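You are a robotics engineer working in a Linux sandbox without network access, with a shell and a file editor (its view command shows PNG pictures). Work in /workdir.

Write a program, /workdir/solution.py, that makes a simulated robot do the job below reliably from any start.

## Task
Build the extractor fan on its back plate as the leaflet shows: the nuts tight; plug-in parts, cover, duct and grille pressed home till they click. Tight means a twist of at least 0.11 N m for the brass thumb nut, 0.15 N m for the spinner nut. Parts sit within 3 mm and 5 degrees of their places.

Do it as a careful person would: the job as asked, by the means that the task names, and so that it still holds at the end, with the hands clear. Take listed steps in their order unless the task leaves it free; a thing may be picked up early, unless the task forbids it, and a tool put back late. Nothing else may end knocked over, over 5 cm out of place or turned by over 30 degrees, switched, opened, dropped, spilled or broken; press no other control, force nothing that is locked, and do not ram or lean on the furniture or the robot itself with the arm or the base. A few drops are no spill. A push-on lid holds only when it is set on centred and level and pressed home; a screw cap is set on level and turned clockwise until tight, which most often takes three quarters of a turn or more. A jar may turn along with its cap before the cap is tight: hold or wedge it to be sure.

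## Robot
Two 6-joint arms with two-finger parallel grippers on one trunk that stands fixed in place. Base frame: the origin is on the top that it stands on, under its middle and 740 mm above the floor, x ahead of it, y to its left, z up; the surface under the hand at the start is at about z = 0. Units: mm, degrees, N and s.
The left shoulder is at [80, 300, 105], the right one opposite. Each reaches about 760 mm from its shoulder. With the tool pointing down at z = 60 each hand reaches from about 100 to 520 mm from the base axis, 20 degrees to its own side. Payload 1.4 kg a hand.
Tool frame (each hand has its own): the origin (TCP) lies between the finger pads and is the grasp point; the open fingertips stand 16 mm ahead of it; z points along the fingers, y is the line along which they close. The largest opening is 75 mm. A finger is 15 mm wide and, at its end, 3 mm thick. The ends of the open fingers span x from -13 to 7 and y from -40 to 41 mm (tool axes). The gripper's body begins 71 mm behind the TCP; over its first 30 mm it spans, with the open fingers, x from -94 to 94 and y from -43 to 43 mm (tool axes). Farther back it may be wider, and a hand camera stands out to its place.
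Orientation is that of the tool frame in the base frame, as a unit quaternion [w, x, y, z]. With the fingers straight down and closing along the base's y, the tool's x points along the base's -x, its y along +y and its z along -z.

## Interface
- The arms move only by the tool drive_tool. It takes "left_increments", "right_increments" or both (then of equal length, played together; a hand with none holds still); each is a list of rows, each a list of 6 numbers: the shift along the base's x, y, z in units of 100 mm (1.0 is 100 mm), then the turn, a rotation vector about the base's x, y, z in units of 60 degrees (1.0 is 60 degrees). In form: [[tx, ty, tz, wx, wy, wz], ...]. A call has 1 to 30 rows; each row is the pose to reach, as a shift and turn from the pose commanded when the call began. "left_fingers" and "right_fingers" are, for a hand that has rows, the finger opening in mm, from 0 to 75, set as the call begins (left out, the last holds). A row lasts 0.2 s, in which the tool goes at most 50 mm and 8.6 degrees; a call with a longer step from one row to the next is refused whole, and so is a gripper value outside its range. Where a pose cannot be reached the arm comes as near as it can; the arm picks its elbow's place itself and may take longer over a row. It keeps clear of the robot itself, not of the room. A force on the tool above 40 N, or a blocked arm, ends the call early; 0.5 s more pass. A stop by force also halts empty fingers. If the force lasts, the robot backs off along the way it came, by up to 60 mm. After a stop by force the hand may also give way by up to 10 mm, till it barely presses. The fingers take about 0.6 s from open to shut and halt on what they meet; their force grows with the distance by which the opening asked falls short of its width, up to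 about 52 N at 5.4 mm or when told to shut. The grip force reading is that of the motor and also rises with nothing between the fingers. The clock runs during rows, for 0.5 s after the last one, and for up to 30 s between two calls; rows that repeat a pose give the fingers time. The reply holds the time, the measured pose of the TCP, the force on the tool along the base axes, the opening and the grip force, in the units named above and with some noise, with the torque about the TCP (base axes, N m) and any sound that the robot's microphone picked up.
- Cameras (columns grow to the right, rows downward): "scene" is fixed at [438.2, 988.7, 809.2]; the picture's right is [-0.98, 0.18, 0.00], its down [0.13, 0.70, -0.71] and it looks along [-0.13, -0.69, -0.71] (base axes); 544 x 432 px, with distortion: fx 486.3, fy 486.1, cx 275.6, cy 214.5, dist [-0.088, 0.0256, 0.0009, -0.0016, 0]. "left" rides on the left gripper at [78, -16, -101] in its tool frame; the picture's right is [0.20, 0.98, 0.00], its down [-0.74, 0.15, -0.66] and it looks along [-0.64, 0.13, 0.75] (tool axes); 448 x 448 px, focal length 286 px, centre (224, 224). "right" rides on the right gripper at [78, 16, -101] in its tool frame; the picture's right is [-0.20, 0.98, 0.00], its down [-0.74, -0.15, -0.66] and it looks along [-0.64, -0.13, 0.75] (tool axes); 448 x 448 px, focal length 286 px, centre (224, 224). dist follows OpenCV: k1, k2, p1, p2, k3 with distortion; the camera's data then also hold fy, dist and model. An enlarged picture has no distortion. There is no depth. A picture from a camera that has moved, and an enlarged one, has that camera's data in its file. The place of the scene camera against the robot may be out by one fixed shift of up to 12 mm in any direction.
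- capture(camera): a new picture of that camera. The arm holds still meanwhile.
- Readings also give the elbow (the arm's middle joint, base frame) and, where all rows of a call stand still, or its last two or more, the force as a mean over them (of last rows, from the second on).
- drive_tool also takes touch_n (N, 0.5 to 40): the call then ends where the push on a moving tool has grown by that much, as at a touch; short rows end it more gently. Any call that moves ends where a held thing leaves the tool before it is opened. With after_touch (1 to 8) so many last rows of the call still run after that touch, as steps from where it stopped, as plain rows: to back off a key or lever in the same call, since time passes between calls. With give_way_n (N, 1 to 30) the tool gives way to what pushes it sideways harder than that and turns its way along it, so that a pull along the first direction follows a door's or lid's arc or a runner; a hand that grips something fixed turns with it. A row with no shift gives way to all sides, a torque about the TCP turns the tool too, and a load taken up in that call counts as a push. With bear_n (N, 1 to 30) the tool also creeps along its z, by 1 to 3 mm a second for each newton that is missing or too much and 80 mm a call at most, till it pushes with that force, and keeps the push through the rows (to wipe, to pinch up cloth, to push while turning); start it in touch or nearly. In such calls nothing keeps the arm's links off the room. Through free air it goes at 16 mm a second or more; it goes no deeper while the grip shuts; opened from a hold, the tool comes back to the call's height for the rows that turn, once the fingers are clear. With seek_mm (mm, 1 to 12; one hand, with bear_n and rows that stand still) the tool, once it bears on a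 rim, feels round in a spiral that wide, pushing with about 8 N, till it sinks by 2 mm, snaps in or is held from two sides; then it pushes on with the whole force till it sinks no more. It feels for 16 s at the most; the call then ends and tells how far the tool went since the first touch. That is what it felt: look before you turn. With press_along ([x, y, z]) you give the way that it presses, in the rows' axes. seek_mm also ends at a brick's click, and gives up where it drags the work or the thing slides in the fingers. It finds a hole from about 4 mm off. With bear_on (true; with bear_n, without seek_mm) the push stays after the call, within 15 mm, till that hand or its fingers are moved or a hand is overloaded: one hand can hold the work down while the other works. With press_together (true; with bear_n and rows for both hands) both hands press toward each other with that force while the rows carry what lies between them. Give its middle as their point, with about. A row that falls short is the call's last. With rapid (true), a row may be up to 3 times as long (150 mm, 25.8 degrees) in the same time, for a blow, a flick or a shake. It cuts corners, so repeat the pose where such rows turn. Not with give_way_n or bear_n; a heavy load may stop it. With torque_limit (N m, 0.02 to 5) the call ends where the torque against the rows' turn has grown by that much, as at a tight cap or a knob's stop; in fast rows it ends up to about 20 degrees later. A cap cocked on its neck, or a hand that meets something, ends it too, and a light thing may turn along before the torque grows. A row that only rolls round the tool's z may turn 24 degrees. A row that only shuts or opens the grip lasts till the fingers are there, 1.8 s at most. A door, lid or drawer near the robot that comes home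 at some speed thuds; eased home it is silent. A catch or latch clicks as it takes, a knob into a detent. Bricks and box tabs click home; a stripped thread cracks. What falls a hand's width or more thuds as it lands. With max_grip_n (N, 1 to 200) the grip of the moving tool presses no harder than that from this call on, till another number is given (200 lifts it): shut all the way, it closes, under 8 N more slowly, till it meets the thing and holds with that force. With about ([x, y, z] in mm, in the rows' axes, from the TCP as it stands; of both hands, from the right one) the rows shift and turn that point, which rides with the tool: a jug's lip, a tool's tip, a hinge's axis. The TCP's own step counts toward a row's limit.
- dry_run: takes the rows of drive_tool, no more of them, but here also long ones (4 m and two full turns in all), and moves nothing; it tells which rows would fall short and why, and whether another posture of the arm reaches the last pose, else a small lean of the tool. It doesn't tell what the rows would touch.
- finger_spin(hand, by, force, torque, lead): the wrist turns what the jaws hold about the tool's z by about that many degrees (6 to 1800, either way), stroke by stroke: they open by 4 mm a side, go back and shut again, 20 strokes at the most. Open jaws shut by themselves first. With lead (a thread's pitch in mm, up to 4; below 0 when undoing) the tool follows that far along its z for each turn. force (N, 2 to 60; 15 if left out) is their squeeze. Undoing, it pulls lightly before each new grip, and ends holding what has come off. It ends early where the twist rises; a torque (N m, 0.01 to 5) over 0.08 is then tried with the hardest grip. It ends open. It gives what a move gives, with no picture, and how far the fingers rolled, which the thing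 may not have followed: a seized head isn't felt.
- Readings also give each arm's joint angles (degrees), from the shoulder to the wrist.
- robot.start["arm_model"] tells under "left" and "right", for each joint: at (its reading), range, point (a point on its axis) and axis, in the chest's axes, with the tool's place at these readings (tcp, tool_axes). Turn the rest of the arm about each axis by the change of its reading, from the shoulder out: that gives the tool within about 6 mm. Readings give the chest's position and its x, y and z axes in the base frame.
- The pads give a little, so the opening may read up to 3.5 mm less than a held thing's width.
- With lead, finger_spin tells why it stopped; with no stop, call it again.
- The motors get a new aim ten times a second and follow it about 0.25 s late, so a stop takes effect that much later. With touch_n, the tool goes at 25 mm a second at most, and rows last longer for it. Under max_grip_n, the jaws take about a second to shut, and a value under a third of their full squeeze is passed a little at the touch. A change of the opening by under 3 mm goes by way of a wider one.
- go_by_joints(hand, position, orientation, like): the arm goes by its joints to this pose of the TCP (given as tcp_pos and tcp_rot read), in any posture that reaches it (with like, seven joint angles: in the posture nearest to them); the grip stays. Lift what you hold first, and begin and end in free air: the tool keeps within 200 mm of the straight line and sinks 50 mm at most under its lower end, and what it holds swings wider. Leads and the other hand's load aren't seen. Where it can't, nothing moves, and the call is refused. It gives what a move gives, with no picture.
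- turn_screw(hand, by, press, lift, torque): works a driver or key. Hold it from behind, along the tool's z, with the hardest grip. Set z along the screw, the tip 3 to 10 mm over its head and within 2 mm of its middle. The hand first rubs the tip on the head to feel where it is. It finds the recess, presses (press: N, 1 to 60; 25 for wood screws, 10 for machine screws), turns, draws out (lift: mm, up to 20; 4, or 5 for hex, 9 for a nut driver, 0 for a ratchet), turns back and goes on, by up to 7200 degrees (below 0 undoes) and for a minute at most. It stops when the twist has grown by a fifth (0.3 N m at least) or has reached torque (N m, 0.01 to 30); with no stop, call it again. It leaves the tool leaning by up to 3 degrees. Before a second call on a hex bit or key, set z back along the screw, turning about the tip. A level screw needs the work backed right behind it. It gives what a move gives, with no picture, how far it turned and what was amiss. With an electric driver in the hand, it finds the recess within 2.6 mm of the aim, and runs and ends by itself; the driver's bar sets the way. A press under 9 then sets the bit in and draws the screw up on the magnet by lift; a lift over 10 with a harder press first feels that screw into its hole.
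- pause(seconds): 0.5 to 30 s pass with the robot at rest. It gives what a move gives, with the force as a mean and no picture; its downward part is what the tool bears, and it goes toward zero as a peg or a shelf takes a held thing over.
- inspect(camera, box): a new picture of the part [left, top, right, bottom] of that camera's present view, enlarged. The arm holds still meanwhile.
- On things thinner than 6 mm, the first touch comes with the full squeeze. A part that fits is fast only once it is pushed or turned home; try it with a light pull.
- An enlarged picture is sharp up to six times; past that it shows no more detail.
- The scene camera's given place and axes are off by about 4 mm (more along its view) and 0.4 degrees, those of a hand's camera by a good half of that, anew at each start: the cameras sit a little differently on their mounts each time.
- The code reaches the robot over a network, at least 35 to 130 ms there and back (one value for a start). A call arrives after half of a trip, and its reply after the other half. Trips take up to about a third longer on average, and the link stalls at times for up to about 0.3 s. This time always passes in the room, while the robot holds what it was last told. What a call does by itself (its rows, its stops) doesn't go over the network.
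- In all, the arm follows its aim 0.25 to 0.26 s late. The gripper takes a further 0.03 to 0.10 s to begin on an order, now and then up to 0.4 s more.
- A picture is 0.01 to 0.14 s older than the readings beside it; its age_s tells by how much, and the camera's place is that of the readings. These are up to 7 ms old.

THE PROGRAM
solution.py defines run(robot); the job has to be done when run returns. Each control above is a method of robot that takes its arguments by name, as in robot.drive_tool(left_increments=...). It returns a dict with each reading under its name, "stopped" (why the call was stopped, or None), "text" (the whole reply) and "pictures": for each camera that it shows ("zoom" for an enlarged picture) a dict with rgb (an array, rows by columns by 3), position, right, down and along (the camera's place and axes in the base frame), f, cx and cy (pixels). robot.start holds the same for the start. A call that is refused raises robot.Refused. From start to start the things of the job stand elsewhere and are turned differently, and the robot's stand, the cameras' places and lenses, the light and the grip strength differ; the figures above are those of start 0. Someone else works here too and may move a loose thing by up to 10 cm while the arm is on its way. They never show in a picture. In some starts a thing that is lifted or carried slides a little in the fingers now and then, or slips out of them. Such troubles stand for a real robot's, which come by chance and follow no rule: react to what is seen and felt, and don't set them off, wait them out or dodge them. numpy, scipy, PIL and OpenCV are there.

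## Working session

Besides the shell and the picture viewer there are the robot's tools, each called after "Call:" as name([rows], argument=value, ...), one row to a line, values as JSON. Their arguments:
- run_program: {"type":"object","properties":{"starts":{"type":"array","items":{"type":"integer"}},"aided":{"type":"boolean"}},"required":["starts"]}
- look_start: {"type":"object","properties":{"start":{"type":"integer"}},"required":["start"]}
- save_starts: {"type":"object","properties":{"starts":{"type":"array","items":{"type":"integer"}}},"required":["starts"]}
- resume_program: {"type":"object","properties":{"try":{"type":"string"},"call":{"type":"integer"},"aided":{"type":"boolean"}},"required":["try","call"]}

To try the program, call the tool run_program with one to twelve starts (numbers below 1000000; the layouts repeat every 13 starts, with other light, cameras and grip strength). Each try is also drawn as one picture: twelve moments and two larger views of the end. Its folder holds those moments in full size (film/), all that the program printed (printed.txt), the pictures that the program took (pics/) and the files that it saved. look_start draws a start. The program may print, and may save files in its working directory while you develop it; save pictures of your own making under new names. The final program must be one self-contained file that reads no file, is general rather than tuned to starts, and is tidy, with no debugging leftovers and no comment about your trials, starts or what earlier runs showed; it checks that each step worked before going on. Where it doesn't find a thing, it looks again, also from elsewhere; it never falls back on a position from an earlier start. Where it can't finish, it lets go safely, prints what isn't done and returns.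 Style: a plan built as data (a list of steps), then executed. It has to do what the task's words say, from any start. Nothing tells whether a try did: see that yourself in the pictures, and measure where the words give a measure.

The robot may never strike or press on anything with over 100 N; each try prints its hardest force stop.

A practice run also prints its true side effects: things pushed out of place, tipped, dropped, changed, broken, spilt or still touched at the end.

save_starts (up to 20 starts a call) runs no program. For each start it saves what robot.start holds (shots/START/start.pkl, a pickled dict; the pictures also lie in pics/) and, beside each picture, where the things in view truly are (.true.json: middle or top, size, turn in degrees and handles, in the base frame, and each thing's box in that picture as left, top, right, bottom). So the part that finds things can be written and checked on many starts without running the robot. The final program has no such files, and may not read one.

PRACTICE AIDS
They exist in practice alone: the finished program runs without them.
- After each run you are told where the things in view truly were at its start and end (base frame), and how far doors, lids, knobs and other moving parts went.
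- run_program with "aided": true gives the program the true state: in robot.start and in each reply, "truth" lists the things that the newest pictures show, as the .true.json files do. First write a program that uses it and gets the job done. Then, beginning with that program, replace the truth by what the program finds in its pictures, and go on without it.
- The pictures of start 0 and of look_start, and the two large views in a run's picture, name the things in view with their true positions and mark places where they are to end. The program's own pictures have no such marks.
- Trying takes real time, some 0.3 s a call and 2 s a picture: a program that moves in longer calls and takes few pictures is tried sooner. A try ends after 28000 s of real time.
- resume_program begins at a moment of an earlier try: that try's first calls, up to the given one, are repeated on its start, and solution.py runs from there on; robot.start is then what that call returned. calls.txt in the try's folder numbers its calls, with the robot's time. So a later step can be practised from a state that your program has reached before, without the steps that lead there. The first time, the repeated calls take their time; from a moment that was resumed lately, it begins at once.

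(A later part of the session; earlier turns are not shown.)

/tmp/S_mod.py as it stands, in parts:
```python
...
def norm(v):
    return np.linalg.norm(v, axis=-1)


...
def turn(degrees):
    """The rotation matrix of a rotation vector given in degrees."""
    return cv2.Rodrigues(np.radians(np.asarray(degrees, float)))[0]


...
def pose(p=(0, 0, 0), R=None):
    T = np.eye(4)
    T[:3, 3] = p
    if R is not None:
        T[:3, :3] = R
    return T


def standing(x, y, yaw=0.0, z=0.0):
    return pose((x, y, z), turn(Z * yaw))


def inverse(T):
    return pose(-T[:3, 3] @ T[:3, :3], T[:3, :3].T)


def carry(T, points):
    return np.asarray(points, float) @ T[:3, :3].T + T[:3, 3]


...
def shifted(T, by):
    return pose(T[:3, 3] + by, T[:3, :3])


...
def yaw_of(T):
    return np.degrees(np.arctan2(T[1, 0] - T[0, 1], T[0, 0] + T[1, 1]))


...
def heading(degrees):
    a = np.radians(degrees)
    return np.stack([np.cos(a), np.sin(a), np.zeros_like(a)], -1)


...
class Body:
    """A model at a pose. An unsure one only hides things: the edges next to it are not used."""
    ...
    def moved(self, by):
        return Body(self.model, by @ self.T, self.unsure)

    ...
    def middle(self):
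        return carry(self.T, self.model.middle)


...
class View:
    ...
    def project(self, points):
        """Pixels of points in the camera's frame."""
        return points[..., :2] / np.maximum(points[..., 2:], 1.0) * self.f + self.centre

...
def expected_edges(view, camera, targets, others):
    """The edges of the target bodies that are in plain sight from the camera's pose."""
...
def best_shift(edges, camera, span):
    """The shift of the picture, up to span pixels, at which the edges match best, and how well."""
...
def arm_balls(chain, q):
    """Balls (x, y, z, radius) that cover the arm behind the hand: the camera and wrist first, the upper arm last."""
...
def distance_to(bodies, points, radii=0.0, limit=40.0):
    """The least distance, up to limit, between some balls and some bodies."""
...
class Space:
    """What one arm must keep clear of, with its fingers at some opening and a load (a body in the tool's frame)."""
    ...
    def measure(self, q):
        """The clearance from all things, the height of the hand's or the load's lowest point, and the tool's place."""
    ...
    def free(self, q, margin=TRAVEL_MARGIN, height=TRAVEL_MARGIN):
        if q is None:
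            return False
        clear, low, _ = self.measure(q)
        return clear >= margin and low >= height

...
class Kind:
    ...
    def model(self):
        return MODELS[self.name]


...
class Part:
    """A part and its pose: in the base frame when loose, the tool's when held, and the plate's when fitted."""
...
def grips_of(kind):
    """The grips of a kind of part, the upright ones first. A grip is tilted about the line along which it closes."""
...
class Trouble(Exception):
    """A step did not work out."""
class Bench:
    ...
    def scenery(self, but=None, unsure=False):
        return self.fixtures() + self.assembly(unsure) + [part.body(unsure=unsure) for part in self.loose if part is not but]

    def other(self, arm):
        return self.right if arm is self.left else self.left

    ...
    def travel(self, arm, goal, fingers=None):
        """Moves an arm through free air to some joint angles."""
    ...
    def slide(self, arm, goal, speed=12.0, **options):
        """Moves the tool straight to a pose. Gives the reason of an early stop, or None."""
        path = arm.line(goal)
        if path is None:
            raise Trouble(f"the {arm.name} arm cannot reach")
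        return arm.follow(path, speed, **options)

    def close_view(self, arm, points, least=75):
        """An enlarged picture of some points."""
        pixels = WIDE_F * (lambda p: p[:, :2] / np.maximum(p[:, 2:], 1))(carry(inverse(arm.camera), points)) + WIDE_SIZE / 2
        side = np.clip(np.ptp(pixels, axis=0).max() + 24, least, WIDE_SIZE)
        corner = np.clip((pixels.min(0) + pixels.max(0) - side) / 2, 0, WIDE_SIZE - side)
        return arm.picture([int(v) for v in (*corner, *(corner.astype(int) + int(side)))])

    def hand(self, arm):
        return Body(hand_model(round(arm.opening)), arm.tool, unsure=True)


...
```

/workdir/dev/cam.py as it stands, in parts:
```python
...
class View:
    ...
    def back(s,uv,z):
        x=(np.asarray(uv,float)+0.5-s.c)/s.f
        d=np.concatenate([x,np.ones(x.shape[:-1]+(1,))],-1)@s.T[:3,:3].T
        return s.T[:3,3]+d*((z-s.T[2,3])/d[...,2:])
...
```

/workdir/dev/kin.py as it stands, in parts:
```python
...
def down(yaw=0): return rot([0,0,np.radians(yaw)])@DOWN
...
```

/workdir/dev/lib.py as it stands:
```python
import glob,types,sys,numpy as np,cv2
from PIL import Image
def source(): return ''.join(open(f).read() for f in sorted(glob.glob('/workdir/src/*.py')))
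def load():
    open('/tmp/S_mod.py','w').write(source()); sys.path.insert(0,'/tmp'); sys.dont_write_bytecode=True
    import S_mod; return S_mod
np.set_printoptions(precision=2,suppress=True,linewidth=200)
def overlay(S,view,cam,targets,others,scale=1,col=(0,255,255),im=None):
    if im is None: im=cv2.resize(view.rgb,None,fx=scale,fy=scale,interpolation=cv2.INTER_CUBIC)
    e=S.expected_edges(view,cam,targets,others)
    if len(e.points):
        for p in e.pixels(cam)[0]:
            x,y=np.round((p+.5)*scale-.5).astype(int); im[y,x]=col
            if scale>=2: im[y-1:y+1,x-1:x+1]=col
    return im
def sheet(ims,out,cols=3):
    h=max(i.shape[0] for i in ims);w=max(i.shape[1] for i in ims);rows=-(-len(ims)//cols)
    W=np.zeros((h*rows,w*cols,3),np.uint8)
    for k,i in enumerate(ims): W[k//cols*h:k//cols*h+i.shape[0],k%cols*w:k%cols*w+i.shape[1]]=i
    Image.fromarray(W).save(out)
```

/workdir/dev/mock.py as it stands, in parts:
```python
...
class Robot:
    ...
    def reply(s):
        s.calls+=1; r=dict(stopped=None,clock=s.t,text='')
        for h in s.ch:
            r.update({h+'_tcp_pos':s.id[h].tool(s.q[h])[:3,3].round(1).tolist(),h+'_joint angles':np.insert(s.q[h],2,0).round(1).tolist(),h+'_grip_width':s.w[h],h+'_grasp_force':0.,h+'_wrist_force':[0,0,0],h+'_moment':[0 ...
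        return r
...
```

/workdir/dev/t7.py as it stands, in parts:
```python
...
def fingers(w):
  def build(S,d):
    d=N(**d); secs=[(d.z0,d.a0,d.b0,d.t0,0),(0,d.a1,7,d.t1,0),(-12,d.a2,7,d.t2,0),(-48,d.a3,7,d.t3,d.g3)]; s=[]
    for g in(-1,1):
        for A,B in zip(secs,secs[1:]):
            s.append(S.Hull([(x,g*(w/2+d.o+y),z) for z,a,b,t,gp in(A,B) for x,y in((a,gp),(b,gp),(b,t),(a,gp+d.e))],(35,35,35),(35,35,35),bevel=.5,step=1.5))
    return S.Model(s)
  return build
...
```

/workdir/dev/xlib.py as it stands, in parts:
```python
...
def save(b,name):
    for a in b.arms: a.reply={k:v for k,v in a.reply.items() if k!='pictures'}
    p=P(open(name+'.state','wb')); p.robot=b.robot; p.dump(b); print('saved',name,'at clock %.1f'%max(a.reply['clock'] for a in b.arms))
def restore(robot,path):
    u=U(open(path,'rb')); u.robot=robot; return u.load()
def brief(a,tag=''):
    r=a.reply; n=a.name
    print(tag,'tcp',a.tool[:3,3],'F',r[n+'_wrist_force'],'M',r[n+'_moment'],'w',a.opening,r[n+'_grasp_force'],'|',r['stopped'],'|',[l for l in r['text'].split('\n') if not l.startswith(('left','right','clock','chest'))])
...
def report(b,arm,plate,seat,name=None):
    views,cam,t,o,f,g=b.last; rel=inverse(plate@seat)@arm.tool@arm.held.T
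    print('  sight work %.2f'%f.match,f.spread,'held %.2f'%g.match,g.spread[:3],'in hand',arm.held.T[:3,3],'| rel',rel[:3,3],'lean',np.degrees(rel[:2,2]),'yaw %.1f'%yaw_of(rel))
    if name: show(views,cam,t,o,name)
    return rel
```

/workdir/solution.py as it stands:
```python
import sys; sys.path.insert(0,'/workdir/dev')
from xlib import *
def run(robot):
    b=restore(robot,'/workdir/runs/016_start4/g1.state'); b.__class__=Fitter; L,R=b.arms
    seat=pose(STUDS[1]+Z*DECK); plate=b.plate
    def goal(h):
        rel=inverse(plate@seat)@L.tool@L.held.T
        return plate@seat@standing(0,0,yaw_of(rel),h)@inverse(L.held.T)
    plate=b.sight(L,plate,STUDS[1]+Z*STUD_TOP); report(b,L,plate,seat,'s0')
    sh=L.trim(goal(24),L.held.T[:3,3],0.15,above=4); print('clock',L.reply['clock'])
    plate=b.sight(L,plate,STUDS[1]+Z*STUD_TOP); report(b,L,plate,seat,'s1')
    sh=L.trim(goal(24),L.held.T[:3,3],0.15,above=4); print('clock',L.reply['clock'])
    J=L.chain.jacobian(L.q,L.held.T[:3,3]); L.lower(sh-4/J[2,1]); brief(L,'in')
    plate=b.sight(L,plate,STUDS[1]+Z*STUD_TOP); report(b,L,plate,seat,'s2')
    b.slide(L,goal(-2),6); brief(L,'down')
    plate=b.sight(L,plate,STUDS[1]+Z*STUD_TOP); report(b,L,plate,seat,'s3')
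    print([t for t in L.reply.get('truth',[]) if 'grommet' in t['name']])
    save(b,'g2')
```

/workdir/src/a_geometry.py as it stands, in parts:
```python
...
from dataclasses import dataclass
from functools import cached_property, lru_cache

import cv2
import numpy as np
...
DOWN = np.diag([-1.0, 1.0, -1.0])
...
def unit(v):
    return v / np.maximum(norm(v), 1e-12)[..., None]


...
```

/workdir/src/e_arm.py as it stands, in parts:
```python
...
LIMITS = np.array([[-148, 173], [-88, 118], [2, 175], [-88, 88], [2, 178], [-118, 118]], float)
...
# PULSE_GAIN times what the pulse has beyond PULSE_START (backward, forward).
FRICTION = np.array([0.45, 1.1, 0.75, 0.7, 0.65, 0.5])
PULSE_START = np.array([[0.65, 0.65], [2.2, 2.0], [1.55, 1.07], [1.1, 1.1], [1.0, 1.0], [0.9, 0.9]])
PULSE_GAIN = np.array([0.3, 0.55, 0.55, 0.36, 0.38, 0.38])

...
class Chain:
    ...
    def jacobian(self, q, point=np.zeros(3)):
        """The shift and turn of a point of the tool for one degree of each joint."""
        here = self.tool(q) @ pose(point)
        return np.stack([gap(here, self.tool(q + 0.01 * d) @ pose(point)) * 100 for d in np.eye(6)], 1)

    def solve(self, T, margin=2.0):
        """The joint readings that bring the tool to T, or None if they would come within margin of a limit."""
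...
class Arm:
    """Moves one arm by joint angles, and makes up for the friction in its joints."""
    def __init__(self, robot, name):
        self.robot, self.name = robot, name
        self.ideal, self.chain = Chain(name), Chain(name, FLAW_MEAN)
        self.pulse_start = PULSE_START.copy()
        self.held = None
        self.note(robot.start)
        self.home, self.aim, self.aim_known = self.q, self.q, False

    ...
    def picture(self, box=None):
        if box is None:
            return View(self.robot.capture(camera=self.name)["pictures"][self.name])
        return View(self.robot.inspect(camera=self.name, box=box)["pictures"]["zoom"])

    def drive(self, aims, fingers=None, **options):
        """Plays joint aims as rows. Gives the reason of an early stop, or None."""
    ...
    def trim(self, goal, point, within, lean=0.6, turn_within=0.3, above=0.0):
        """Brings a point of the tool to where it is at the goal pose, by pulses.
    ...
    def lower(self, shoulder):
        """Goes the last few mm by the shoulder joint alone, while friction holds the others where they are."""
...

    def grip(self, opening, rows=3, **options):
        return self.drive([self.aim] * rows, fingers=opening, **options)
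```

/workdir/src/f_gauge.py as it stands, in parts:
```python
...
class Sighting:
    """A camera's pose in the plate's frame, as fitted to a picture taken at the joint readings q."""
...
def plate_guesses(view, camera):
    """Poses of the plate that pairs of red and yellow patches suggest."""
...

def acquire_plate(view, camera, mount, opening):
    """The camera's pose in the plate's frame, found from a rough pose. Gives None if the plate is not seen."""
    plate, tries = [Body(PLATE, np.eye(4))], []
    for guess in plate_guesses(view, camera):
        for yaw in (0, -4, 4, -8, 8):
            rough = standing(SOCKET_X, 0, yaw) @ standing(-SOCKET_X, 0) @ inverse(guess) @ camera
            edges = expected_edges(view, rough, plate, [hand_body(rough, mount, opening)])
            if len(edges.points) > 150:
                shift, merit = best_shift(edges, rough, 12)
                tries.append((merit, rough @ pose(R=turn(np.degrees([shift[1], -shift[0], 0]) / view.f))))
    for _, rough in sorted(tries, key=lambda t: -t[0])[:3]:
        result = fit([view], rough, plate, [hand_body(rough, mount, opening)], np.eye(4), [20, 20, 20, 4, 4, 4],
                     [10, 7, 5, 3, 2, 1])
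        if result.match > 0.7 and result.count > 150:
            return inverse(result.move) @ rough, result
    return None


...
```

View /tmp/m.png

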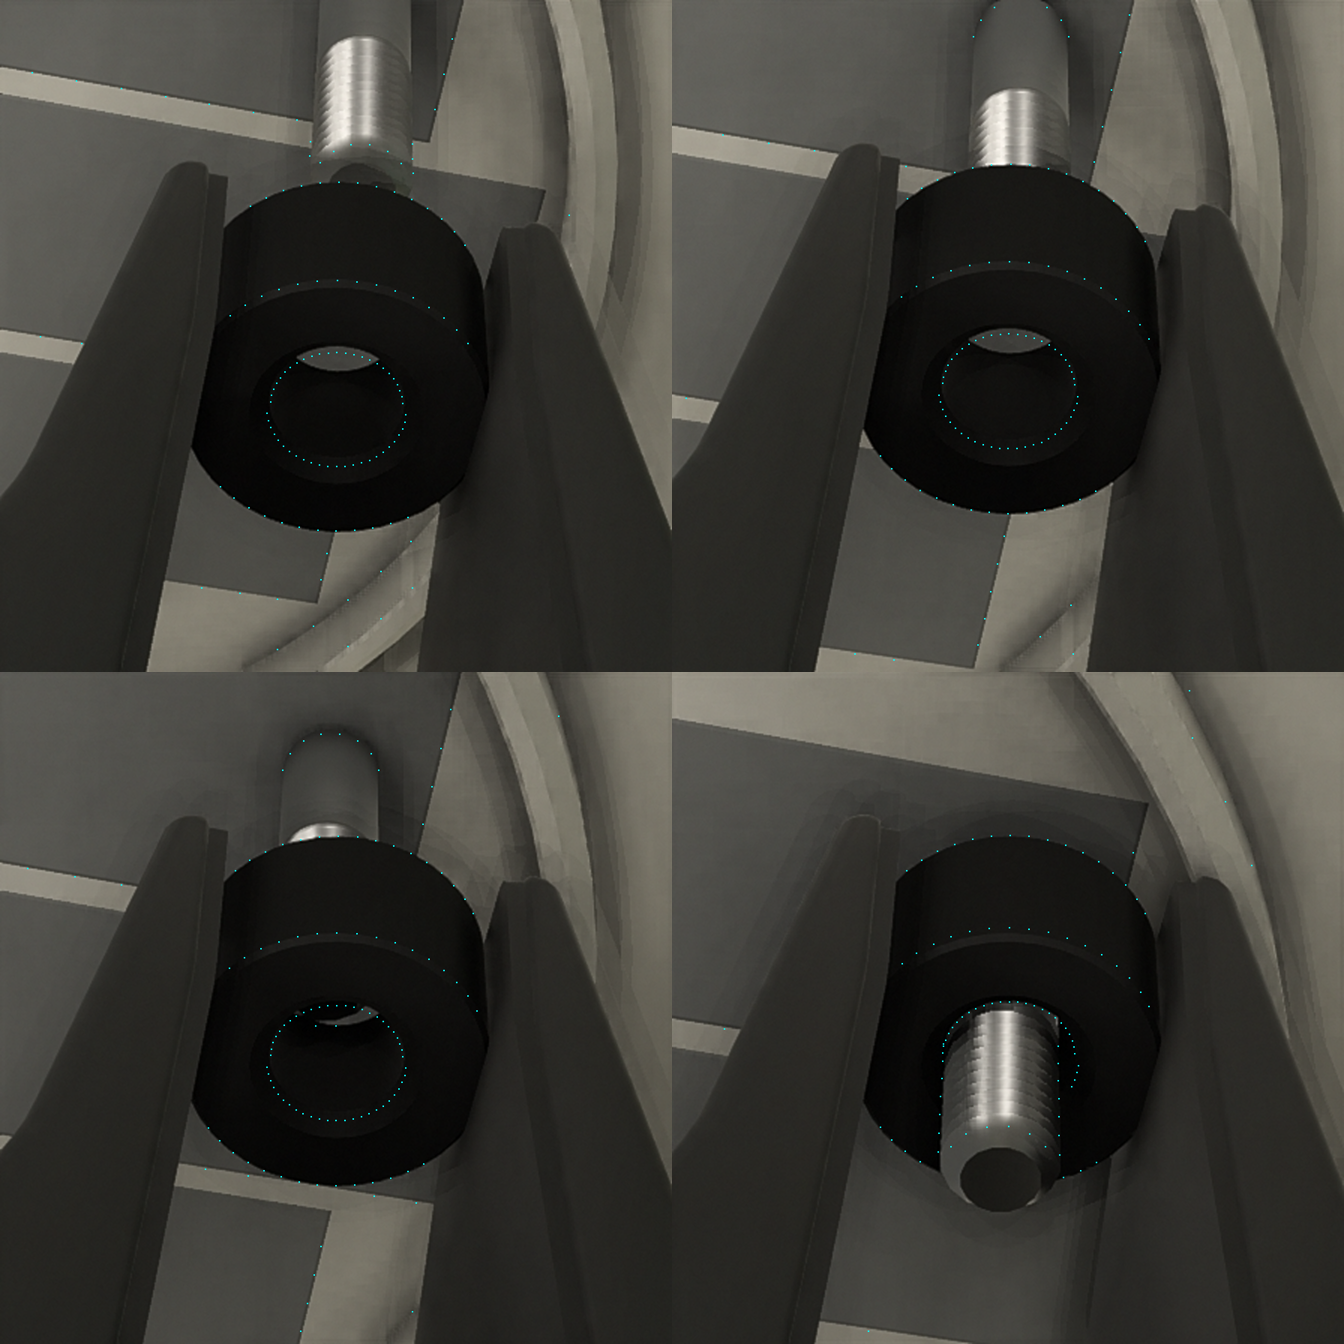

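```bash
cd /workdir && python - <<'E'
s=open('src/e_arm.py').read()
s=s.replace('''FRICTION = np.array([0.45, 1.1, 0.75, 0.7, 0.65, 0.5])
''','''FRICTION = np.array([0.45, 1.1, 0.75, 0.7, 0.65, 0.5])
STIFFNESS = np.array([80, 80, 80, 10, 10, 10]) * 1000 * np.radians(1)  # N mm for a degree of lag
''')
s=s.replace('''    def grip(self, opening''','''    def strain(self, force, point):
        """How far beyond the joints their aims must lie for a point of the tool to push with a force."""
        return np.degrees(self.chain.jacobian(self.q, point)[:3].T @ force) / STIFFNESS

    def push(self, goal, force, point, rows=8):
        """Goes for some joint angles while the push of a point of the tool grows to a force."""
        strain = self.strain(force, point)
        step = goal - self.q + strain + FRICTION * np.clip((goal - self.q + strain) / 0.3, -1, 1)
        shares = np.r_[np.linspace(0, 1, rows + 1)[1:], 1, 1]
        return self.drive([np.clip(self.aim + share * (self.q + step - self.aim), *(LIMITS + (0.3, -0.3)).T) for share in shares])

    def relax(self):
        """Takes the strain out of the joints."""
        self.drive([self.aim + share * (self.q - self.aim) for share in (0.3, 0.6, 0.85, 1)])

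    def grip(self, opening''')
open('src/e_arm.py','w').write(s)
E
cat > src/j_handling.py <<'E'


# ---------------------------------------------------------------------------------------------- handling

def limit_cost(q):
    """Grows as joints come near their limits."""
    room = np.minimum(q - LIMITS[:, 0], LIMITS[:, 1] - q)
    return np.maximum(0, 10 - room).sum() + abs(q[5]) / 25


def way_cost(space, poses, least):
    """The cost of passing through some poses of the tool; infinite if one is out of reach or has too little room."""
    joints = [space.arm.chain.solve(T, 3.0) for T in poses]
    if any(q is None for q in joints):
        return np.inf
    clear = np.inf
    for q in joints:
        clear = min(clear, space.measure(q)[0])
        if clear < least:
            return np.inf
    return max(limit_cost(q) for q in joints) + 40 / (clear + 1)


def backed(T, by):
    return T @ pose((0, 0, -by))


class Handler(Bench):
    """Picks parts up and puts them down."""

    def choose_grip(self, arm, part, onward=lambda grip: 0.0):
        """The best grip on a loose part, or None; onward tells the cost of what is to follow with a grip."""
        best, least = None, np.inf
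        for grip in grips_of(part.kind):
            if grip.cost >= least:
                break
            T = part.T @ grip.T
            if arm.chain.solve(T) is None or not grip.fits or grip.cost + onward(grip) >= least:
                continue
            space = self.space(arm, grip.opening, but=part)
            cost = grip.cost + onward(grip) + way_cost(space, [backed(T, grip.back * s) for s in (0, 0.5, 1)], 3.0)
            if cost < least:
                best, least = grip, cost
        return best

    def measure_loose(self, arm, part, span):
        """Fits a loose part to a close picture. Gives its pose and the fit."""
        body, camera = part.body(), arm.camera
        view = self.close_view(arm, carry(part.T, np.vstack([body.model.corners + span * d for d in (X, -X, Y, -Y)])))
        others = [self.hand(arm)] + self.scenery(but=part, unsure=True)
        edges = expected_edges(view, camera, [body], others)
        if len(edges.points) < 12:
            return part.T, Fit(np.eye(4), 0, 0, np.ones(6))
        scale = view.f / norm(body.middle - camera[:3, 3])
        shift, _ = best_shift(edges, camera, span * scale)
        at = view.project(carry(inverse(camera), body.middle)) + shift
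        body = body.moved(pose(view.spot(camera, at, body.middle[2]) - body.middle))
        result = fit([view], camera, [body], others, pose(body.middle), [4, 4, 1.5, 0.3, 0.3, 6], [3, 2, 1.2, 0.8])
        return result.move @ body.T, result

    def pick(self, arm, part, grip):
        """Grips a loose part and lifts it clear."""
        self.travel(arm, arm.chain.solve(backed(part.T @ grip.T, grip.back), 1.0), grip.opening)
        T, result = self.measure_loose(arm, part, 12)
        if result.match < 0.55:
            raise Trouble(f"the {part.kind.name} is not where it was")
        T = standing(*T[:2, 3], yaw_of(T if part.kind.period else part.T), T[2, 3])
        goal = T @ grip.T
        self.slide(arm, shifted(goal, Z * 3))
        arm.lower(arm.trim(goal, np.array([0, 0, TIP - 4]), 0.6, lean=0.7, turn_within=1.0, above=2.0))
        arm.grip(grip.width + 3, 2)
        arm.grip(0, 4)
        arm.held = Part(part.kind, inverse(arm.tool) @ T)
        arm.held.T[1, 3] = inverse(grip.T)[1, 3]
        arm.hold = grip
        self.loose.remove(part)
        self.slide(arm, backed(arm.tool, grip.back))

    def let_go(self, arm, opening):
        """Opens the fingers and draws them back."""
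        arm.relax()
        arm.grip(arm.hold.width + 1, 3)
        arm.grip(opening, 2)
        arm.held = None
        self.slide(arm, backed(arm.tool, arm.hold.back))

    def free_spots(self, kind):
        """Places on the table that both hands reach, the roomiest first."""
        spots = [np.array([x, y, 0.0]) for x in range(200, 421, 20) for y in range(-100, 161, 20)]
        things = self.scenery()
        room = [distance_to(things, spot + Z * np.array([[4.0], [20.0]]), limit=130) for spot in spots]
        merit = [min(r - kind.model.high[1], 70) - 0.4 * max(0, norm(s - self.left.chain.base) - 380)
                 - 0.2 * max(0, norm(s - self.right.chain.base) - 400) for s, r in zip(spots, room)]
        return [spots[k] for k in np.argsort(merit)[::-1] if room[k] > kind.model.high[1] + 15]

    def put_down(self, arm, suits):
        """Stands the held part on a free spot where it suits. Gives the part as it stands there."""
        held, grip = arm.held, arm.hold
        space = Space(arm, self.scenery(), arm_balls(self.other(arm).chain, self.other(arm).q), grip.opening)
        for spot in self.free_spots(held.kind)[:40]:
            places = [standing(*spot[:2], yaw) for yaw in range(0, 360, 15)]
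            costs = [way_cost(space, [backed(T @ inverse(held.T), grip.back * s) for s in (0, 1)], 8.0) for T in places]
            for k in np.argsort(costs)[:4]:
                part = Part(held.kind, places[k], 1.0)
                if costs[k] < np.inf and suits(part):
                    goal = part.T @ inverse(held.T)
                    self.travel(arm, arm.chain.solve(backed(goal, grip.back), 1.0))
                    self.slide(arm, shifted(goal, Z * 3))
                    arm.lower(arm.trim(shifted(goal, -2 * Z), held.T[:3, 3], 3.0, lean=1.0, turn_within=3.0, above=5.0))
                    rest = arm.tool @ held.T
                    part.T = standing(*rest[:2, 3], yaw_of(rest))
                    self.loose.append(part)
                    self.let_go(arm, grip.opening)
                    return part
        raise Trouble(f"there is no free spot for the {held.kind.name}")
E
cat > src/k_fitting.py <<'E'


# ---------------------------------------------------------------------------------------------- fitting

@dataclass(eq=False)
class Step:
    """One part to fit. It comes straight down from `start` mm over its seat, and meets its guide at `entry` mm."""
    name: str
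    at: tuple
    start: float
    entry: float
    finish: str
    effort: float = 0.0

    @property
    def kind(self):
        return KINDS[self.name]

    @property
    def seat(self):
        return pose(self.at)


class Fitter(Handler):
    """Brings held parts home on the plate."""

    def seating(self, step):
        """A function that gives, for a grip, the least cost of fitting the part with it and the part's pose for that."""
        arm, known = self.left, {}

        def cost_of(T, grip):
            key = (T[:3].round(1) + 0.0).tobytes()
            if key not in known:
                poses = [shifted(T, Z * h) for h in (0, step.entry, step.start)] + [backed(T, grip.back)]
                space = Space(arm, self.scenery(), arm_balls(self.right.chain, self.right.q), min(75, grip.width + 8))
                known[key] = way_cost(space, poses, 1.5)
            return known[key]

        @lru_cache(None)
        def best(grip):
            if step.finish == "screw" and grip.tilt:
                return np.inf, None
            seats = [step.seat @ standing(0, 0, yaw) for yaw in np.arange(0, 360, step.kind.period or 12)]
            return min(((cost_of(self.plate @ seat @ grip.T, grip), seat) for seat in seats), key=lambda option: option[0])

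        return best

    def fetch(self, step, part):
        """Gets a part into the left hand, by way of a free spot if need be. Gives the pose that it is to have."""
        seating = self.seating(step)

        def direct(part):
            grip = self.choose_grip(self.left, part, lambda grip: seating(grip)[0])
            return grip if grip and abs(grip.tilt) <= 31 else None

        grip = direct(part)
        if grip is None:
            grips = [(self.choose_grip(arm, part), arm) for arm in self.arms]
            grips = sorted(((grip, arm) for grip, arm in grips if grip), key=lambda option: option[0].cost)
            if not grips:
                raise Trouble(f"no hand can grip the {step.name}")
            grip, arm = grips[0]
            self.park(self.other(arm))
            self.pick(arm, part, grip)
            part = self.put_down(arm, direct)
            self.park(self.right)
            grip = direct(part)
        self.pick(self.left, part, grip)
        return seating(grip)[1]

    def park(self, arm):
        azimuth = 10 * arm.chain.side
        q = arm.chain.solve(pose(arm.chain.base + 200 * heading(azimuth) + 165 * Z, turn(Z * azimuth) @ turn(-8 * Y) @ DOWN))
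        if abs(q - arm.q).max() > 5:
            self.travel(arm, q)

    def sight(self, arm, plate, at):
        """Fits the work and the held part to new pictures. Gives the plate's pose as this hand sees it now."""
        camera, tool, held = arm.camera, arm.tool, arm.held
        corners = carry(tool @ held.T, held.kind.model.corners)
        views = [arm.picture(), self.close_view(arm, np.vstack([corners, carry(plate, at)]))]
        work = [Body(PLATE, plate)] + [part.body(plate) for part in self.fitted]
        around = [self.hand(arm)] + [part.body(unsure=True) for part in self.loose]
        found = fit(views, camera, work, around + [held.body(tool, unsure=True)], plate @ pose(at), [3, 3, 3, 0.7, 0.7, 0.7],
                    [3, 2, 1.2, 0.8])
        work = [body.moved(found.move) for body in work]
        grip = fit(views[1:], camera, [held.body(tool)], around + work, tool @ pose(held.T[:3, 3]), [2, 1.5, 1.5, 0.7, 1.5, 1.5],
                   [2.5, 1.5, 1, 0.6])
        held.T = inverse(tool) @ grip.move @ tool @ held.T
        self.last = (views, camera, work + [held.body(tool)], around, found, grip)
        return found.move @ plate

    def over(self, arm, seat, height):
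        """The tool's pose at which the held part stands at a height over a seat; a round part may keep its turn."""
        yaw = 0 if arm.held.kind.period else yaw_of(inverse(seat) @ arm.tool @ arm.held.T)
        return seat @ standing(0, 0, yaw, height) @ inverse(arm.held.T)

    def line_up(self, arm, step, seat):
        """Brings the held part just over its guide. Gives the plate's pose, and the shoulder's angle at the entry."""
        self.travel(arm, arm.chain.solve(shifted(self.plate @ seat, Z * step.start) @ inverse(arm.held.T), 0.5))
        at = seat[:3, 3] + Z * step.entry
        plate = self.sight(arm, self.plate, at)
        self.slide(arm, self.over(arm, plate @ seat, step.entry + 5), 8.0)
        for _ in range(2):
            plate = self.sight(arm, plate, at)
            shoulder = arm.trim(self.over(arm, plate @ seat, step.entry), arm.held.T[:3, 3], 0.2, above=4.0)
        return plate, shoulder
E
cat >> src/k_fitting.py <<'E'


PLAN = ([Step("grommet", stud + DECK * Z, 34, 24, "lay") for stud in STUDS]
        + [Step("motor", (0, 0, DECK), 34, 14, "lay")]
        + [Step("thumb nut", stud + (DECK + 12.5) * Z, 24, 11.5, "screw", 0.11) for stud in STUDS]
        + [Step(name, (SOCKET_X, y, DECK), 18, 6.3, "press", 15)
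           for name, y in (("damp sensor", -40), ("timer", 0), ("capacitor", 40))]
        + [Step("cover", (SOCKET_X, 0, DECK), 42, 4.6, "press", 15),
           Step("impeller", (0, 0, DECK + 36), 51, 42, "lay"),
           Step("spinner nut", (0, 0, DECK + 66), 21, 12, "screw", 0.15),
           Step("duct", (0, 0, DECK), 96, 6, "press", 15),
           Step("grille", (0, 0, DECK + 84.2), 18, 7.8, "press", 15)])
E
sed -i 's/        self.held = None$/        self.held = self.hold = None/' src/e_arm.py
cat >> dev/xlib.py <<'E'
_pulse=Arm.pulse
def _logged(self,step):
    q=self.q; st=self.pulse_start.copy(); _pulse(self,step)
    open('pulses.txt','a').write(json.dumps([self.name,q.tolist(),step.tolist(),(self.q-q).tolist(),st.tolist(),self.held and self.held.kind.name])+'\n')
Arm.pulse=_logged
def extra(a): return [l for l in a.reply['text'].split('\n') if not l.startswith(('left','right','clock','chest'))]
def tru(a,name): return [(t['centre'],t['yaw'],t['tilt']) for t in a.reply.get('truth',[]) if name in t['name']]
E
cat > dev/t18.py <<'E'
import sys; sys.path.insert(0,'/workdir/dev')
from xlib import *
import mock
r=mock.Robot(4); b=restore(r,'/workdir/runs/015_start4/cal.state'); b.__class__=Fitter; L,R=b.arms
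for st in PLAN:
    t=time.time(); part=min([p for p in b.loose if p.kind is st.kind],key=lambda p:norm(p.T[:2,3]-(300,200)))
    se=b.seating(st); g=b.choose_grip(L,part,lambda g:se(g)[0])
    print(st.name,part.T[:2,3],g and (g.tilt,round(se(g)[0],1),L.chain.solve(b.plate@se(g)[1]@g.T)),'%.1f s'%(time.time()-t))
    b.loose.remove(part); b.fitted.append(Part(st.kind,st.seat))
E
python dev/t18.py
```

```text
grommet [271. 340.] (0, np.float64(12.1), array([11.57, 33.45, 81.15, 64.49, 90.25,  9.28])) 1.1 s
grommet [439. 341.] (0, np.float64(13.7), array([ 14.6 ,  15.27, 107.47,  56.43,  90.21, -47.7 ])) 1.3 s
grommet [379. 416.] (0, np.float64(14.7), array([ 14.6 ,  15.27, 107.47,  56.43,  90.21,  72.3 ])) 0.8 s
motor [124.82   1.89] (0, np.float64(4.5), array([10.27, 21.71, 95.15, 62.29, 90.27, 31.97])) 0.4 s
thumb nut [101. 134.] (0, np.float64(3.8), array([12.81, 32.91, 77.36, 68.79, 90.23, -1.48])) 0.4 s
thumb nut [278. -38.] (0, np.float64(5.0), array([  5.95,  16.65, 101.  ,  61.56,  90.34,  15.66])) 0.4 s
thumb nut [ 280. -176.] None 0.1 s
damp sensor [ 633. -142.] None 0.0 s
timer [517.  86.] (-16, np.float64(7.2), array([ 28.43,  18.75,  98.39,  54.02,  75.89, -62.81])) 0.1 s
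capacitor [280.  68.] (0, np.float64(5.0), array([26.36, 40.15, 67.03, 71.71, 90.05,  0.07])) 0.9 s
cover [ 452. -134.] (-38, np.float64(4.3), array([ 36.39,   1.33, 123.56,  21.72, 111.45,  28.32])) 0.1 s
impeller [459.  -1.] (8, np.float64(5.8), array([ 26.52,  10.15, 102.85,  65.52,  98.07, -95.8 ])) 1.0 s
spinner nut [ 345. -160.] None 0.2 s
duct [488. 490.] (-16, np.float64(1.6), array([ 25.19,   5.22, 102.09,  55.6 ,  90.35,  -0.96])) 0.9 s
grille [219. 571.] (-8, np.float64(2.2), array([14.33, 14.06, 86.13, 70.87, 90.51,  0.08])) 0.8 s
```

```bash
cd /workdir && cat dev/exp2.py | head -70; cat runs/015_start4/printed.txt | head -30; ls runs/015_start4 runs/014_start17
```

```text
import sys; sys.path.insert(0,'/workdir/dev')
import lib; S=lib.load(); globals().update({k:v for k,v in vars(S).items() if not k.startswith('__')})
import pickle,time
NAMES={'motor grommet':'grommet','fan motor':'motor','impeller':'impeller','brass thumb nut':'thumb nut','spinner nut':'spinner nut','motor capacitor':'capacitor','timer module':'timer','damp sensor':'damp sensor','wiring cover':'cover','fan duct':'duct','fan grille':'grille'}
def truth_bodies(truth):
    out=[]
    for t in truth:
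        T=standing(*t['centre'][:2],t['yaw'])
        if 'leaflet' in t['name']: out.append(Body(LEAFLET,T))
        elif t['name'] in NAMES: out.append(Body(MODELS[NAMES[t['name']]],T@pose((0,-11*(t['name']=='fan motor'),0))))
    return out
def gaze(chain,target,yaw,pitch,lean,dist,pix=(0,-.33)):
    out=(target-chain.base); az=np.degrees(np.arctan2(out[1],out[0]))
    R=turn(Z*az)@turn(-Y*pitch)@turn(X*lean)@turn(Z*yaw)@DOWN
    return chain.solve(pose(target-R@carry(chain.mount,unit(np.array([*pix,1.]))*dist),R),4)
def run(robot):
    rng=np.random.default_rng(1); log=[]; land=[]
    arms=[Arm(robot,n) for n in('left','right')]; L,R=arms
    things=truth_bodies(robot.start['truth']); fixed=[Body(MAST,np.eye(4))]+[Body(ARM_FOOT,pose(a.chain.base)) for a in arms]
    def space(a):
        o=arms[1-arms.index(a)]; return Space(a,things+fixed,arm_balls(o.chain,o.q),0)
    def travel(a,q):
        t=time.process_time(); p=space(a).route(a.q,q); t=time.process_time()-t
        if p is None: print('no route',a.name,q); return False
        q0=a.q; c0=a.reply['clock']; st=a.follow(p); land.append((a.name,([q0]+p)[-2],q,a.q,t,a.reply['clock']-c0))
        if st: print('stopped',st)
        return True
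    park=lambda a,az:a.chain.solve(pose(a.chain.base+heading(az)*200+Z*165,turn(Z*az)@turn(-Y*8)@DOWN))
    for a in arms:
        a.grip(0); a.follow([park(a,-a.chain.side*a.q[0])]); c=a.reply['clock']; a.anchor()
    travel(R,park(R,-30))
    G=Gauge(arms); survey=[]
    for az in(-20,):
        travel(L,park(L,az)); v=L.picture(); t=time.process_time(); got=acquire_plate(v,L.camera,L.chain.mount,0)
        if got: G.sightings.append(Sighting(L,L.q,got[0],got[1].spread,got[1].match))
    G.solve(); print('plate',G.plate[:2,3],yaw_of(G.plate)); things.append(Body(PLATE,G.plate))
    def shot(a,q,tag,P=None):
        q0=a.q
        if not travel(a,q): return
        v=a.picture(); d=np.sign(land[-1][2]-land[-1][1]); got=None
        if tag=='plate':
            c=inverse(G.plate)@a.camera; got=acquire_plate(v,a.camera,a.chain.mount,0)
            if got: G.sightings.append(Sighting(a,a.q,got[0],got[1].spread,got[1].match))
        log.append((a.name,a.q,d,tag,dict(rgb=v.rgb,f=v.f,cx=224,cy=224,position=v.read[:3,3],right=v.read[:3,0],down=v.read[:3,1],along=v.read[:3,2]),got and(got[0],got[1].spread),a.camera))
        return True
    for a in arms:
        n=len(G.sightings); c=a.chain
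        for k in range(600):
            P=carry(G.plate,(25,0,DECK)); par=(rng.uniform(-115,115),rng.uniform(-10,40),rng.uniform(-30,30),rng.uniform(190,330))
            q=gaze(a.chain,P,*par,pix=(0,-.45))
            if not space(a).free(q,39,70): continue
            cam=a.chain.camera(q)
            if (cam[2,3]-17)/norm(cam[:3,3]-P)<.6: continue
            shot(a,q,'plate')
            if len(G.sightings)-n in(1,3,7): G.solve()
            if len(G.sightings)-n>=7: break
        parts=sorted([b for b in things if b.model not in(PLATE,LEAFLET) and norm(b.T[:3,3]-c.base)<640],key=lambda b:np.arctan2(*(b.T[:3,3]-c.base)[1::-1]))
        for b in parts:
            n=0
            for k in range(200):
                par=(rng.uniform(-115,115),rng.uniform(-10,40),rng.uniform(-20,20),rng.uniform(170,260)+b.model.reach)
                q=gaze(a.chain,b.middle,*par)
                if not space(a).free(q,39,50): continue
                if (a.chain.camera(q)[2,3]-17)/par[3]<.6: continue
                n+=bool(shot(a,q,'part'))
                if n>=2: break
        travel(a,park(a,30*a.chain.side))
    pickle.dump((log,robot.start['truth'],G.plate),open('log.pkl','wb'))
5 [380.01 219.68] -90.13984968713866 [-0.1   0.25  0.09  0.46 -0.71  2.05  0.38  1.07  3.03  5.48  6.12  2.66 -0.02  0.27 -0.94  2.45  1.47  1.16  0.14  0.1   0.03]
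saved cal at clock 51.2
runs/014_start17:
calls.txt
film
film.png
log.pkl
pics
printed.txt
solution.py

runs/015_start4:
cal.state
calls.txt
film
film.png
pics
printed.txt
solution.py
```

```bash
cd /workdir && mv src/j_handling.py src/k_handling.py && mv src/k_fitting.py src/l_fitting.py && sed -i 's/^class Handler(Bench):/class Handler(Surveyor):/' src/k_handling.py && cat > src/j_survey.py <<'E'


# ---------------------------------------------------------------------------------------------- survey

def gaze(chain, target, yaw, pitch, lean, distance):
    """Joint angles at which the camera sees a target from a distance, in the part of its picture above the fingers."""
    out = target - chain.base
    R = turn(Z * np.degrees(np.arctan2(out[1], out[0]))) @ turn(-Y * pitch) @ turn(X * lean) @ turn(Z * yaw) @ DOWN
    return chain.solve(pose(target - R @ carry(chain.mount, distance * unit(np.array([0, -0.45, 1.0]))), R), 4.0)


class Surveyor(Bench):
    """Finds the things on the table, and the flaws of the arms."""

    def viewpoints(self, arm, target, distances, steepness=0.55):
        """Free postures from which the camera looks down on a target."""
        space = self.space(arm)
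        for yaw, pitch, lean, distance in product((0, -35, 35, -70, 70, -100, 100), (0, 15, 30, 45), (0, -20, 20), distances):
            q = gaze(arm.chain, target, yaw, pitch, lean, distance)
            if q is not None and unit(arm.chain.camera(q)[:3, 3] - target)[2] > steepness and space.free(q, 35, 60):
                yield q

    def sight_plate(self, arm, view):
        """Adds a picture to those that gauge the arm, if it shows the plate."""
        found = acquire_plate(view, arm.camera, arm.chain.mount, arm.opening, self.gauge.plate)
        if found:
            self.gauge.sightings.append(Sighting(arm, arm.q, found[0], found[1].spread, found[1].match))
            self.gauge.solve()
            self.plate = self.gauge.plate
        return bool(found)

    def calibrate(self, arm, wanted):
        """Looks at the plate from postures that differ as much as they can."""
        options = list(self.viewpoints(arm, carry(self.plate, (25, 0, DECK)), (220, 280, 340)))
        for _ in range(wanted + 4):
            taken = [s.q for s in self.gauge.sightings if s.arm is arm]
            if len(taken) >= wanted or not options:
                break
            novelty = [min(norm((q - old) * (1, 1, 1, 1, 1.5, 0.5)) for old in taken or [arm.q]) for q in options]
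            self.travel(arm, options.pop(np.argmax(novelty)))
            self.sight_plate(arm, arm.picture())
E
python - <<'E'
s=open('/workdir/src/a_geometry.py').read()
s=s.replace("from functools import cached_property, lru_cache\n","from functools import cached_property, lru_cache\nfrom itertools import product\n")
open('/workdir/src/a_geometry.py','w').write(s)
s=open('/workdir/src/f_gauge.py').read()
s=s.replace("def acquire_plate(view, camera, mount, opening):","def acquire_plate(view, camera, mount, opening, expected=None):").replace("for guess in plate_guesses(view, camera):","for guess in plate_guesses(view, camera) + ([] if expected is None else [expected]):")
open('/workdir/src/f_gauge.py','w').write(s)
E
cat > solution.py <<'E'
import sys; sys.path.insert(0,'/workdir/dev')
from xlib import *
def run(robot):
    b=restore(robot,'/workdir/runs/015_start4/cal.state'); b.__class__=Fitter; L,R=b.arms
    b.park(L); b.calibrate(R,4); b.park(R); print(len(b.gauge.sightings),R.chain.flaws)
    for n,st in enumerate(PLAN[:4]):
        part=min([p for p in b.loose if p.kind is st.kind],key=lambda p:norm(p.T[:2,3]-(300,200)))
        seat=b.fetch(st,part); print(st.name,'clock',L.reply['clock'],'w',L.opening); save(b,f'held{n}')
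        plate,sh=b.line_up(L,st,seat); report(b,L,plate,seat,f'a{n}')
        J=L.chain.jacobian(L.q,L.held.T[:3,3]); L.lower(sh-4/J[2,1]); brief(L,'in')
        plate=b.sight(L,plate,seat[:3,3]+Z*st.entry); rel=report(b,L,plate,seat,f'b{n}')
        if rel[2,3]>st.entry-1: save(b,'stuck'); return
        b.slide(L,b.over(L,plate@seat,-2),6); brief(L,'down')
        plate=b.sight(L,plate,seat[:3,3]+Z*st.entry); report(b,L,plate,seat,f'c{n}')
        b.let_go(L,L.hold.width+8); b.fitted.append(Part(st.kind,seat)); save(b,f'done{n}')
    L.picture()
E
python dev/mock.py 4 2>&1 | tail -20
```

```text
               ~~~~~~~~~~~^^^^^
  File "/tmp/S_mod.py", line 1225, in calibrate
    self.travel(arm, options.pop(np.argmax(novelty)))
    ~~~~~~~~~~~^^^^^^^^^^^^^^^^^^^^^^^^^^^^^^^^^^^^^^
  File "/tmp/S_mod.py", line 1167, in travel
    if arm.follow(path, fingers=fingers):
       ~~~~~~~~~~^^^^^^^^^^^^^^^^^^^^^^^
  File "/tmp/S_mod.py", line 770, in follow
    return self.drive(rows + [rows[-1]] * 2 + [path[-1]], **options)
           ~~~~~~~~~~^^^^^^^^^^^^^^^^^^^^^^^^^^^^^^^^^^^^^^^^^^^^^^^
  File "/tmp/S_mod.py", line 738, in drive
    reply = self.note(self.robot.drive_tool(**orders, **options))
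                      ~~~~~~~~~~~~~~~~~~~~~^^^^^^^^^^^^^^^^^^^^^
  File "/workdir/dev/mock.py", line 37, in drive_tool
    s.step(h,T)
    ~~~~~~^^^^^
  File "/workdir/dev/mock.py", line 27, in step
    q=s.id[h].solve(T,-.01); assert q is not None,'row out of reach'
                                    ^^^^^^^^^^^^^
AssertionError: row out of reach
```

```bash
cd /workdir && python - <<'E'
s=open('dev/xlib.py').read()
s=s.replace("u.robot=robot; return u.load()","""u.robot=robot; b=u.load()
    if hasattr(robot,'cmd'):
        for a in b.arms:
            robot.q[a.name]=a.q; robot.cmd[a.name]=a.ideal.tool(a.aim); robot.w[a.name]=a.opening
            if a.name=='left': robot.ch[a.name]=a.chain
        for body in robot.bodies:
            if len(body.model.solids)==len(PLATE.solids): body.T=b.plate
    return b""")
open('dev/xlib.py','w').write(s)
E
python dev/mock.py 4 2>&1 | tail -20
```

```text
9 [ 0.27  0.02  0.02  2.72 -1.06  0.2   0.5   1.03  2.05  3.99  9.82 -4.51  1.59  0.09 -0.28  0.77 -1.33 -0.74 -0.07  0.14  0.11]
grommet clock 78.80000000000032 w 0.0
saved held0 at clock 78.8
  sight work 0.95 [0.07 0.06 0.09 0.12 0.08 0.04] held 0.00 [2.  1.5 1.5] in hand [-7.13  1.79 14.61] | rel [ 2.61  2.2  27.12] lean [-0.54  0.27] yaw -0.0
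in tcp [418.16 221.65  56.6 ] F [0, 0, 0] M [0, 0, 0] w 0.0 0.0 | None | ['']
  sight work 0.95 [0.06 0.05 0.09 0.12 0.08 0.04] held 0.00 [2.  1.5 1.5] in hand [-7.13  1.79 14.61] | rel [ 2.79  2.86 23.33] lean [-0.72 -0.27] yaw -0.0
saved stuck at clock 114.2
mock done: sim 114.20000000000039 calls 63 real 26.314717054367065 [array([-0.1 ,  0.25,  0.09,  0.46, -0.71,  2.05,  0.38,  1.07,  3.03,  5.48,  6.12,  2.66, -0.02,  0.27, -0.94,  2.45,  1.47,  1.16,  0.14,  0.1 ,  0.03]), array([-0.16,  0.11, -0.05,  2.67, -1.1 , -0.  ,  0.37,  1.19,  0.87,  4.09,  1.89, -4.45,  1.77,  0.09, -0.22,  1.15, -1.18, -0.96, -0.02,  0.07,  0.08])]
```

Call:
resume_program(try="015_start4", call=21, aided=true)

```text
start 4: the program crashed; ended at 51 s after 0 calls; force stops 0; side effects: none; picture: runs/018_start4/film.png
truly, at the start (base frame, mm): motor grommet middle [271.0, 340.0, 5.0], turned 106.0 degrees; motor grommet middle [439.0, 341.0, 5.0], turned 10.0 degrees; motor grommet middle [379.0, 416.0, 5.0], turned 18.0 degrees; fan motor middle [120.0, -8.0, 39.0], turned 154.0 degrees; impeller middle [459.0, -1.0, 15.0], turned 180.0 degrees; brass thumb nut middle [278.0, -38.0, 11.0], turned 77.0 degrees; brass thumb nut middle [280.0, -176.0, 11.0], turned 101.0 degrees; brass thumb nut middle [101.0, 134.0, 11.0], turned -10.0 degrees; spinner nut middle [345.0, -160.0, 10.0], turned 105.0 degrees; motor capacitor middle [280.0, 68.0, 16.0], turned 81.0 degrees; timer module middle [517.0, 86.0, 15.0], turned -21.0 degrees; damp sensor middle [633.0, -142.0, 13.0], turned -95.0 degrees; wiring cover middle [452.0, -134.0, 21.0], turned -93.0 degrees; fan duct middle [488.0, 490.0, 46.0], turned -9.0 degrees; fan grille middle [219.0, 571.0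, 12.0], turned 62.0 degrees; fan leaflet middle [711.0, 186.0, 133.0], turned -89.0 degrees
truly, at the end (base frame, mm): motor grommet middle [271.0, 340.0, 5.0], turned 106.0 degrees; fan motor middle [120.0, -8.0, 39.0], turned 154.0 degrees; impeller middle [459.0, -1.0, 15.0], turned 180.0 degrees; brass thumb nut middle [278.0, -38.0, 11.0], turned 77.0 degrees; brass thumb nut middle [280.0, -176.0, 11.0], turned 101.0 degrees; brass thumb nut middle [101.0, 134.0, 11.0], turned -10.0 degrees; spinner nut middle [345.0, -160.0, 10.0], turned 105.0 degrees; motor capacitor middle [280.0, 68.0, 16.0], turned 81.0 degrees; timer module middle [517.0, 86.0, 15.0], turned -21.0 degrees; damp sensor middle [633.0, -142.0, 13.0], turned -95.0 degrees; wiring cover middle [452.0, -134.0, 21.0], turned -93.0 degrees; fan duct middle [488.0, 490.0, 46.0], turned -9.0 degrees; fan grille middle [219.0, 571.0, 12.0], turned 62.0 degrees; fan leaflet middle [711.0, 186.0, 133.0], turned -89.0 degrees
Traceback (most recent call last):
  File "solution.py", line 4, in run
    b=restore(robot,'/workdir/runs/015_start4/cal.state'); b.__class__=Fitter; L,R=b.arms
  File "/workdir/dev/xlib.py", line 28, in restore
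    robot.q[a.name]=a.q; robot.cmd[a.name]=a.ideal.tool(a.aim); robot.w[a.name]=a.opening
    ~~~~~~~^^^^^^^^
TypeError: 'function' object does not support item assignment
```

```bash
cd /workdir && sed -i "s/if hasattr(robot,'cmd'):/if 'cmd' in vars(robot):/" dev/xlib.py
```

```text
(no output)
```

Call:
resume_program(try="015_start4", call=21, aided=true)

```text
start 4: the program ran to its end; ended at 149 s after 47 calls; force stops 0; side effects: xf grommet0 is still touched; picture: runs/019_start4/film.png
truly, at the start (base frame, mm): motor grommet middle [271.0, 340.0, 5.0], turned 106.0 degrees; motor grommet middle [439.0, 341.0, 5.0], turned 10.0 degrees; motor grommet middle [379.0, 416.0, 5.0], turned 18.0 degrees; fan motor middle [120.0, -8.0, 39.0], turned 154.0 degrees; impeller middle [459.0, -1.0, 15.0], turned 180.0 degrees; brass thumb nut middle [278.0, -38.0, 11.0], turned 77.0 degrees; brass thumb nut middle [280.0, -176.0, 11.0], turned 101.0 degrees; brass thumb nut middle [101.0, 134.0, 11.0], turned -10.0 degrees; spinner nut middle [345.0, -160.0, 10.0], turned 105.0 degrees; motor capacitor middle [280.0, 68.0, 16.0], turned 81.0 degrees; timer module middle [517.0, 86.0, 15.0], turned -21.0 degrees; damp sensor middle [633.0, -142.0, 13.0], turned -95.0 degrees; wiring cover middle [452.0, -134.0, 21.0], turned -93.0 degrees; fan duct middle [488.0, 490.0, 46.0], turned -9.0 degrees; fan grille middle [219.0, 571.0, 12.0], turned 62.0 degrees; fan leaflet middle [711.0, 186.0, 133.0], turned -89.0 degrees
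truly, at the end (base frame, mm): motor grommet middle [425.0, 220.0, 48.0], turned 90.0 degrees; motor grommet middle [439.0, 341.0, 5.0], turned 10.0 degrees; motor grommet middle [379.0, 416.0, 5.0], turned 18.0 degrees; fan motor middle [120.0, -8.0, 39.0], turned 154.0 degrees; impeller middle [459.0, -1.0, 15.0], turned 180.0 degrees; brass thumb nut middle [278.0, -38.0, 11.0], turned 77.0 degrees; brass thumb nut middle [280.0, -176.0, 11.0], turned 101.0 degrees; brass thumb nut middle [101.0, 134.0, 11.0], turned -10.0 degrees; spinner nut middle [345.0, -160.0, 10.0], turned 105.0 degrees; motor capacitor middle [280.0, 68.0, 16.0], turned 81.0 degrees; timer module middle [517.0, 86.0, 15.0], turned -21.0 degrees; damp sensor middle [633.0, -142.0, 13.0], turned -95.0 degrees; wiring cover middle [452.0, -134.0, 21.0], turned -93.0 degrees; fan duct middle [488.0, 490.0, 46.0], turned -9.0 degrees; fan grille middle [219.0, 571.0, 12.0], turned 62.0 degrees; fan leaflet middle [711.0, 186.0, 133.0], turned -89.0 degrees
9 [ -0.07  -0.06  -0.27  -4.82   0.39  -2.25   0.47   0.93   3.     5.75 -17.6    1.32   3.06  -0.68  -0.88   0.9    0.63  -3.18  -0.03   0.08   0.03]
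grommet clock 128.0 w 14.8
saved held0 at clock 128.0
  sight work 0.91 [0.09 0.06 0.08 0.11 0.09 0.04] held 0.74 [0.36 0.12 0.5 ] in hand [-1.22  0.07 15.63] | rel [-0.29 -0.78 28.25] lean [-0.13  0.84] yaw -0.3
in tcp [423.71 219.62  57.72] F [-1.1, -0.6, 0.5] M [0.0, 0.0, 0.0] w 14.8 56.8 | None | []
  sight work 0.92 [0.08 0.06 0.07 0.1  0.09 0.04] held 0.75 [0.36 0.12 0.5 ] in hand [-1.23  0.07 15.64] | rel [ 0.2  -0.36 24.58] lean [-0.23  0.25] yaw -0.4
saved stuck at clock 148.8
```

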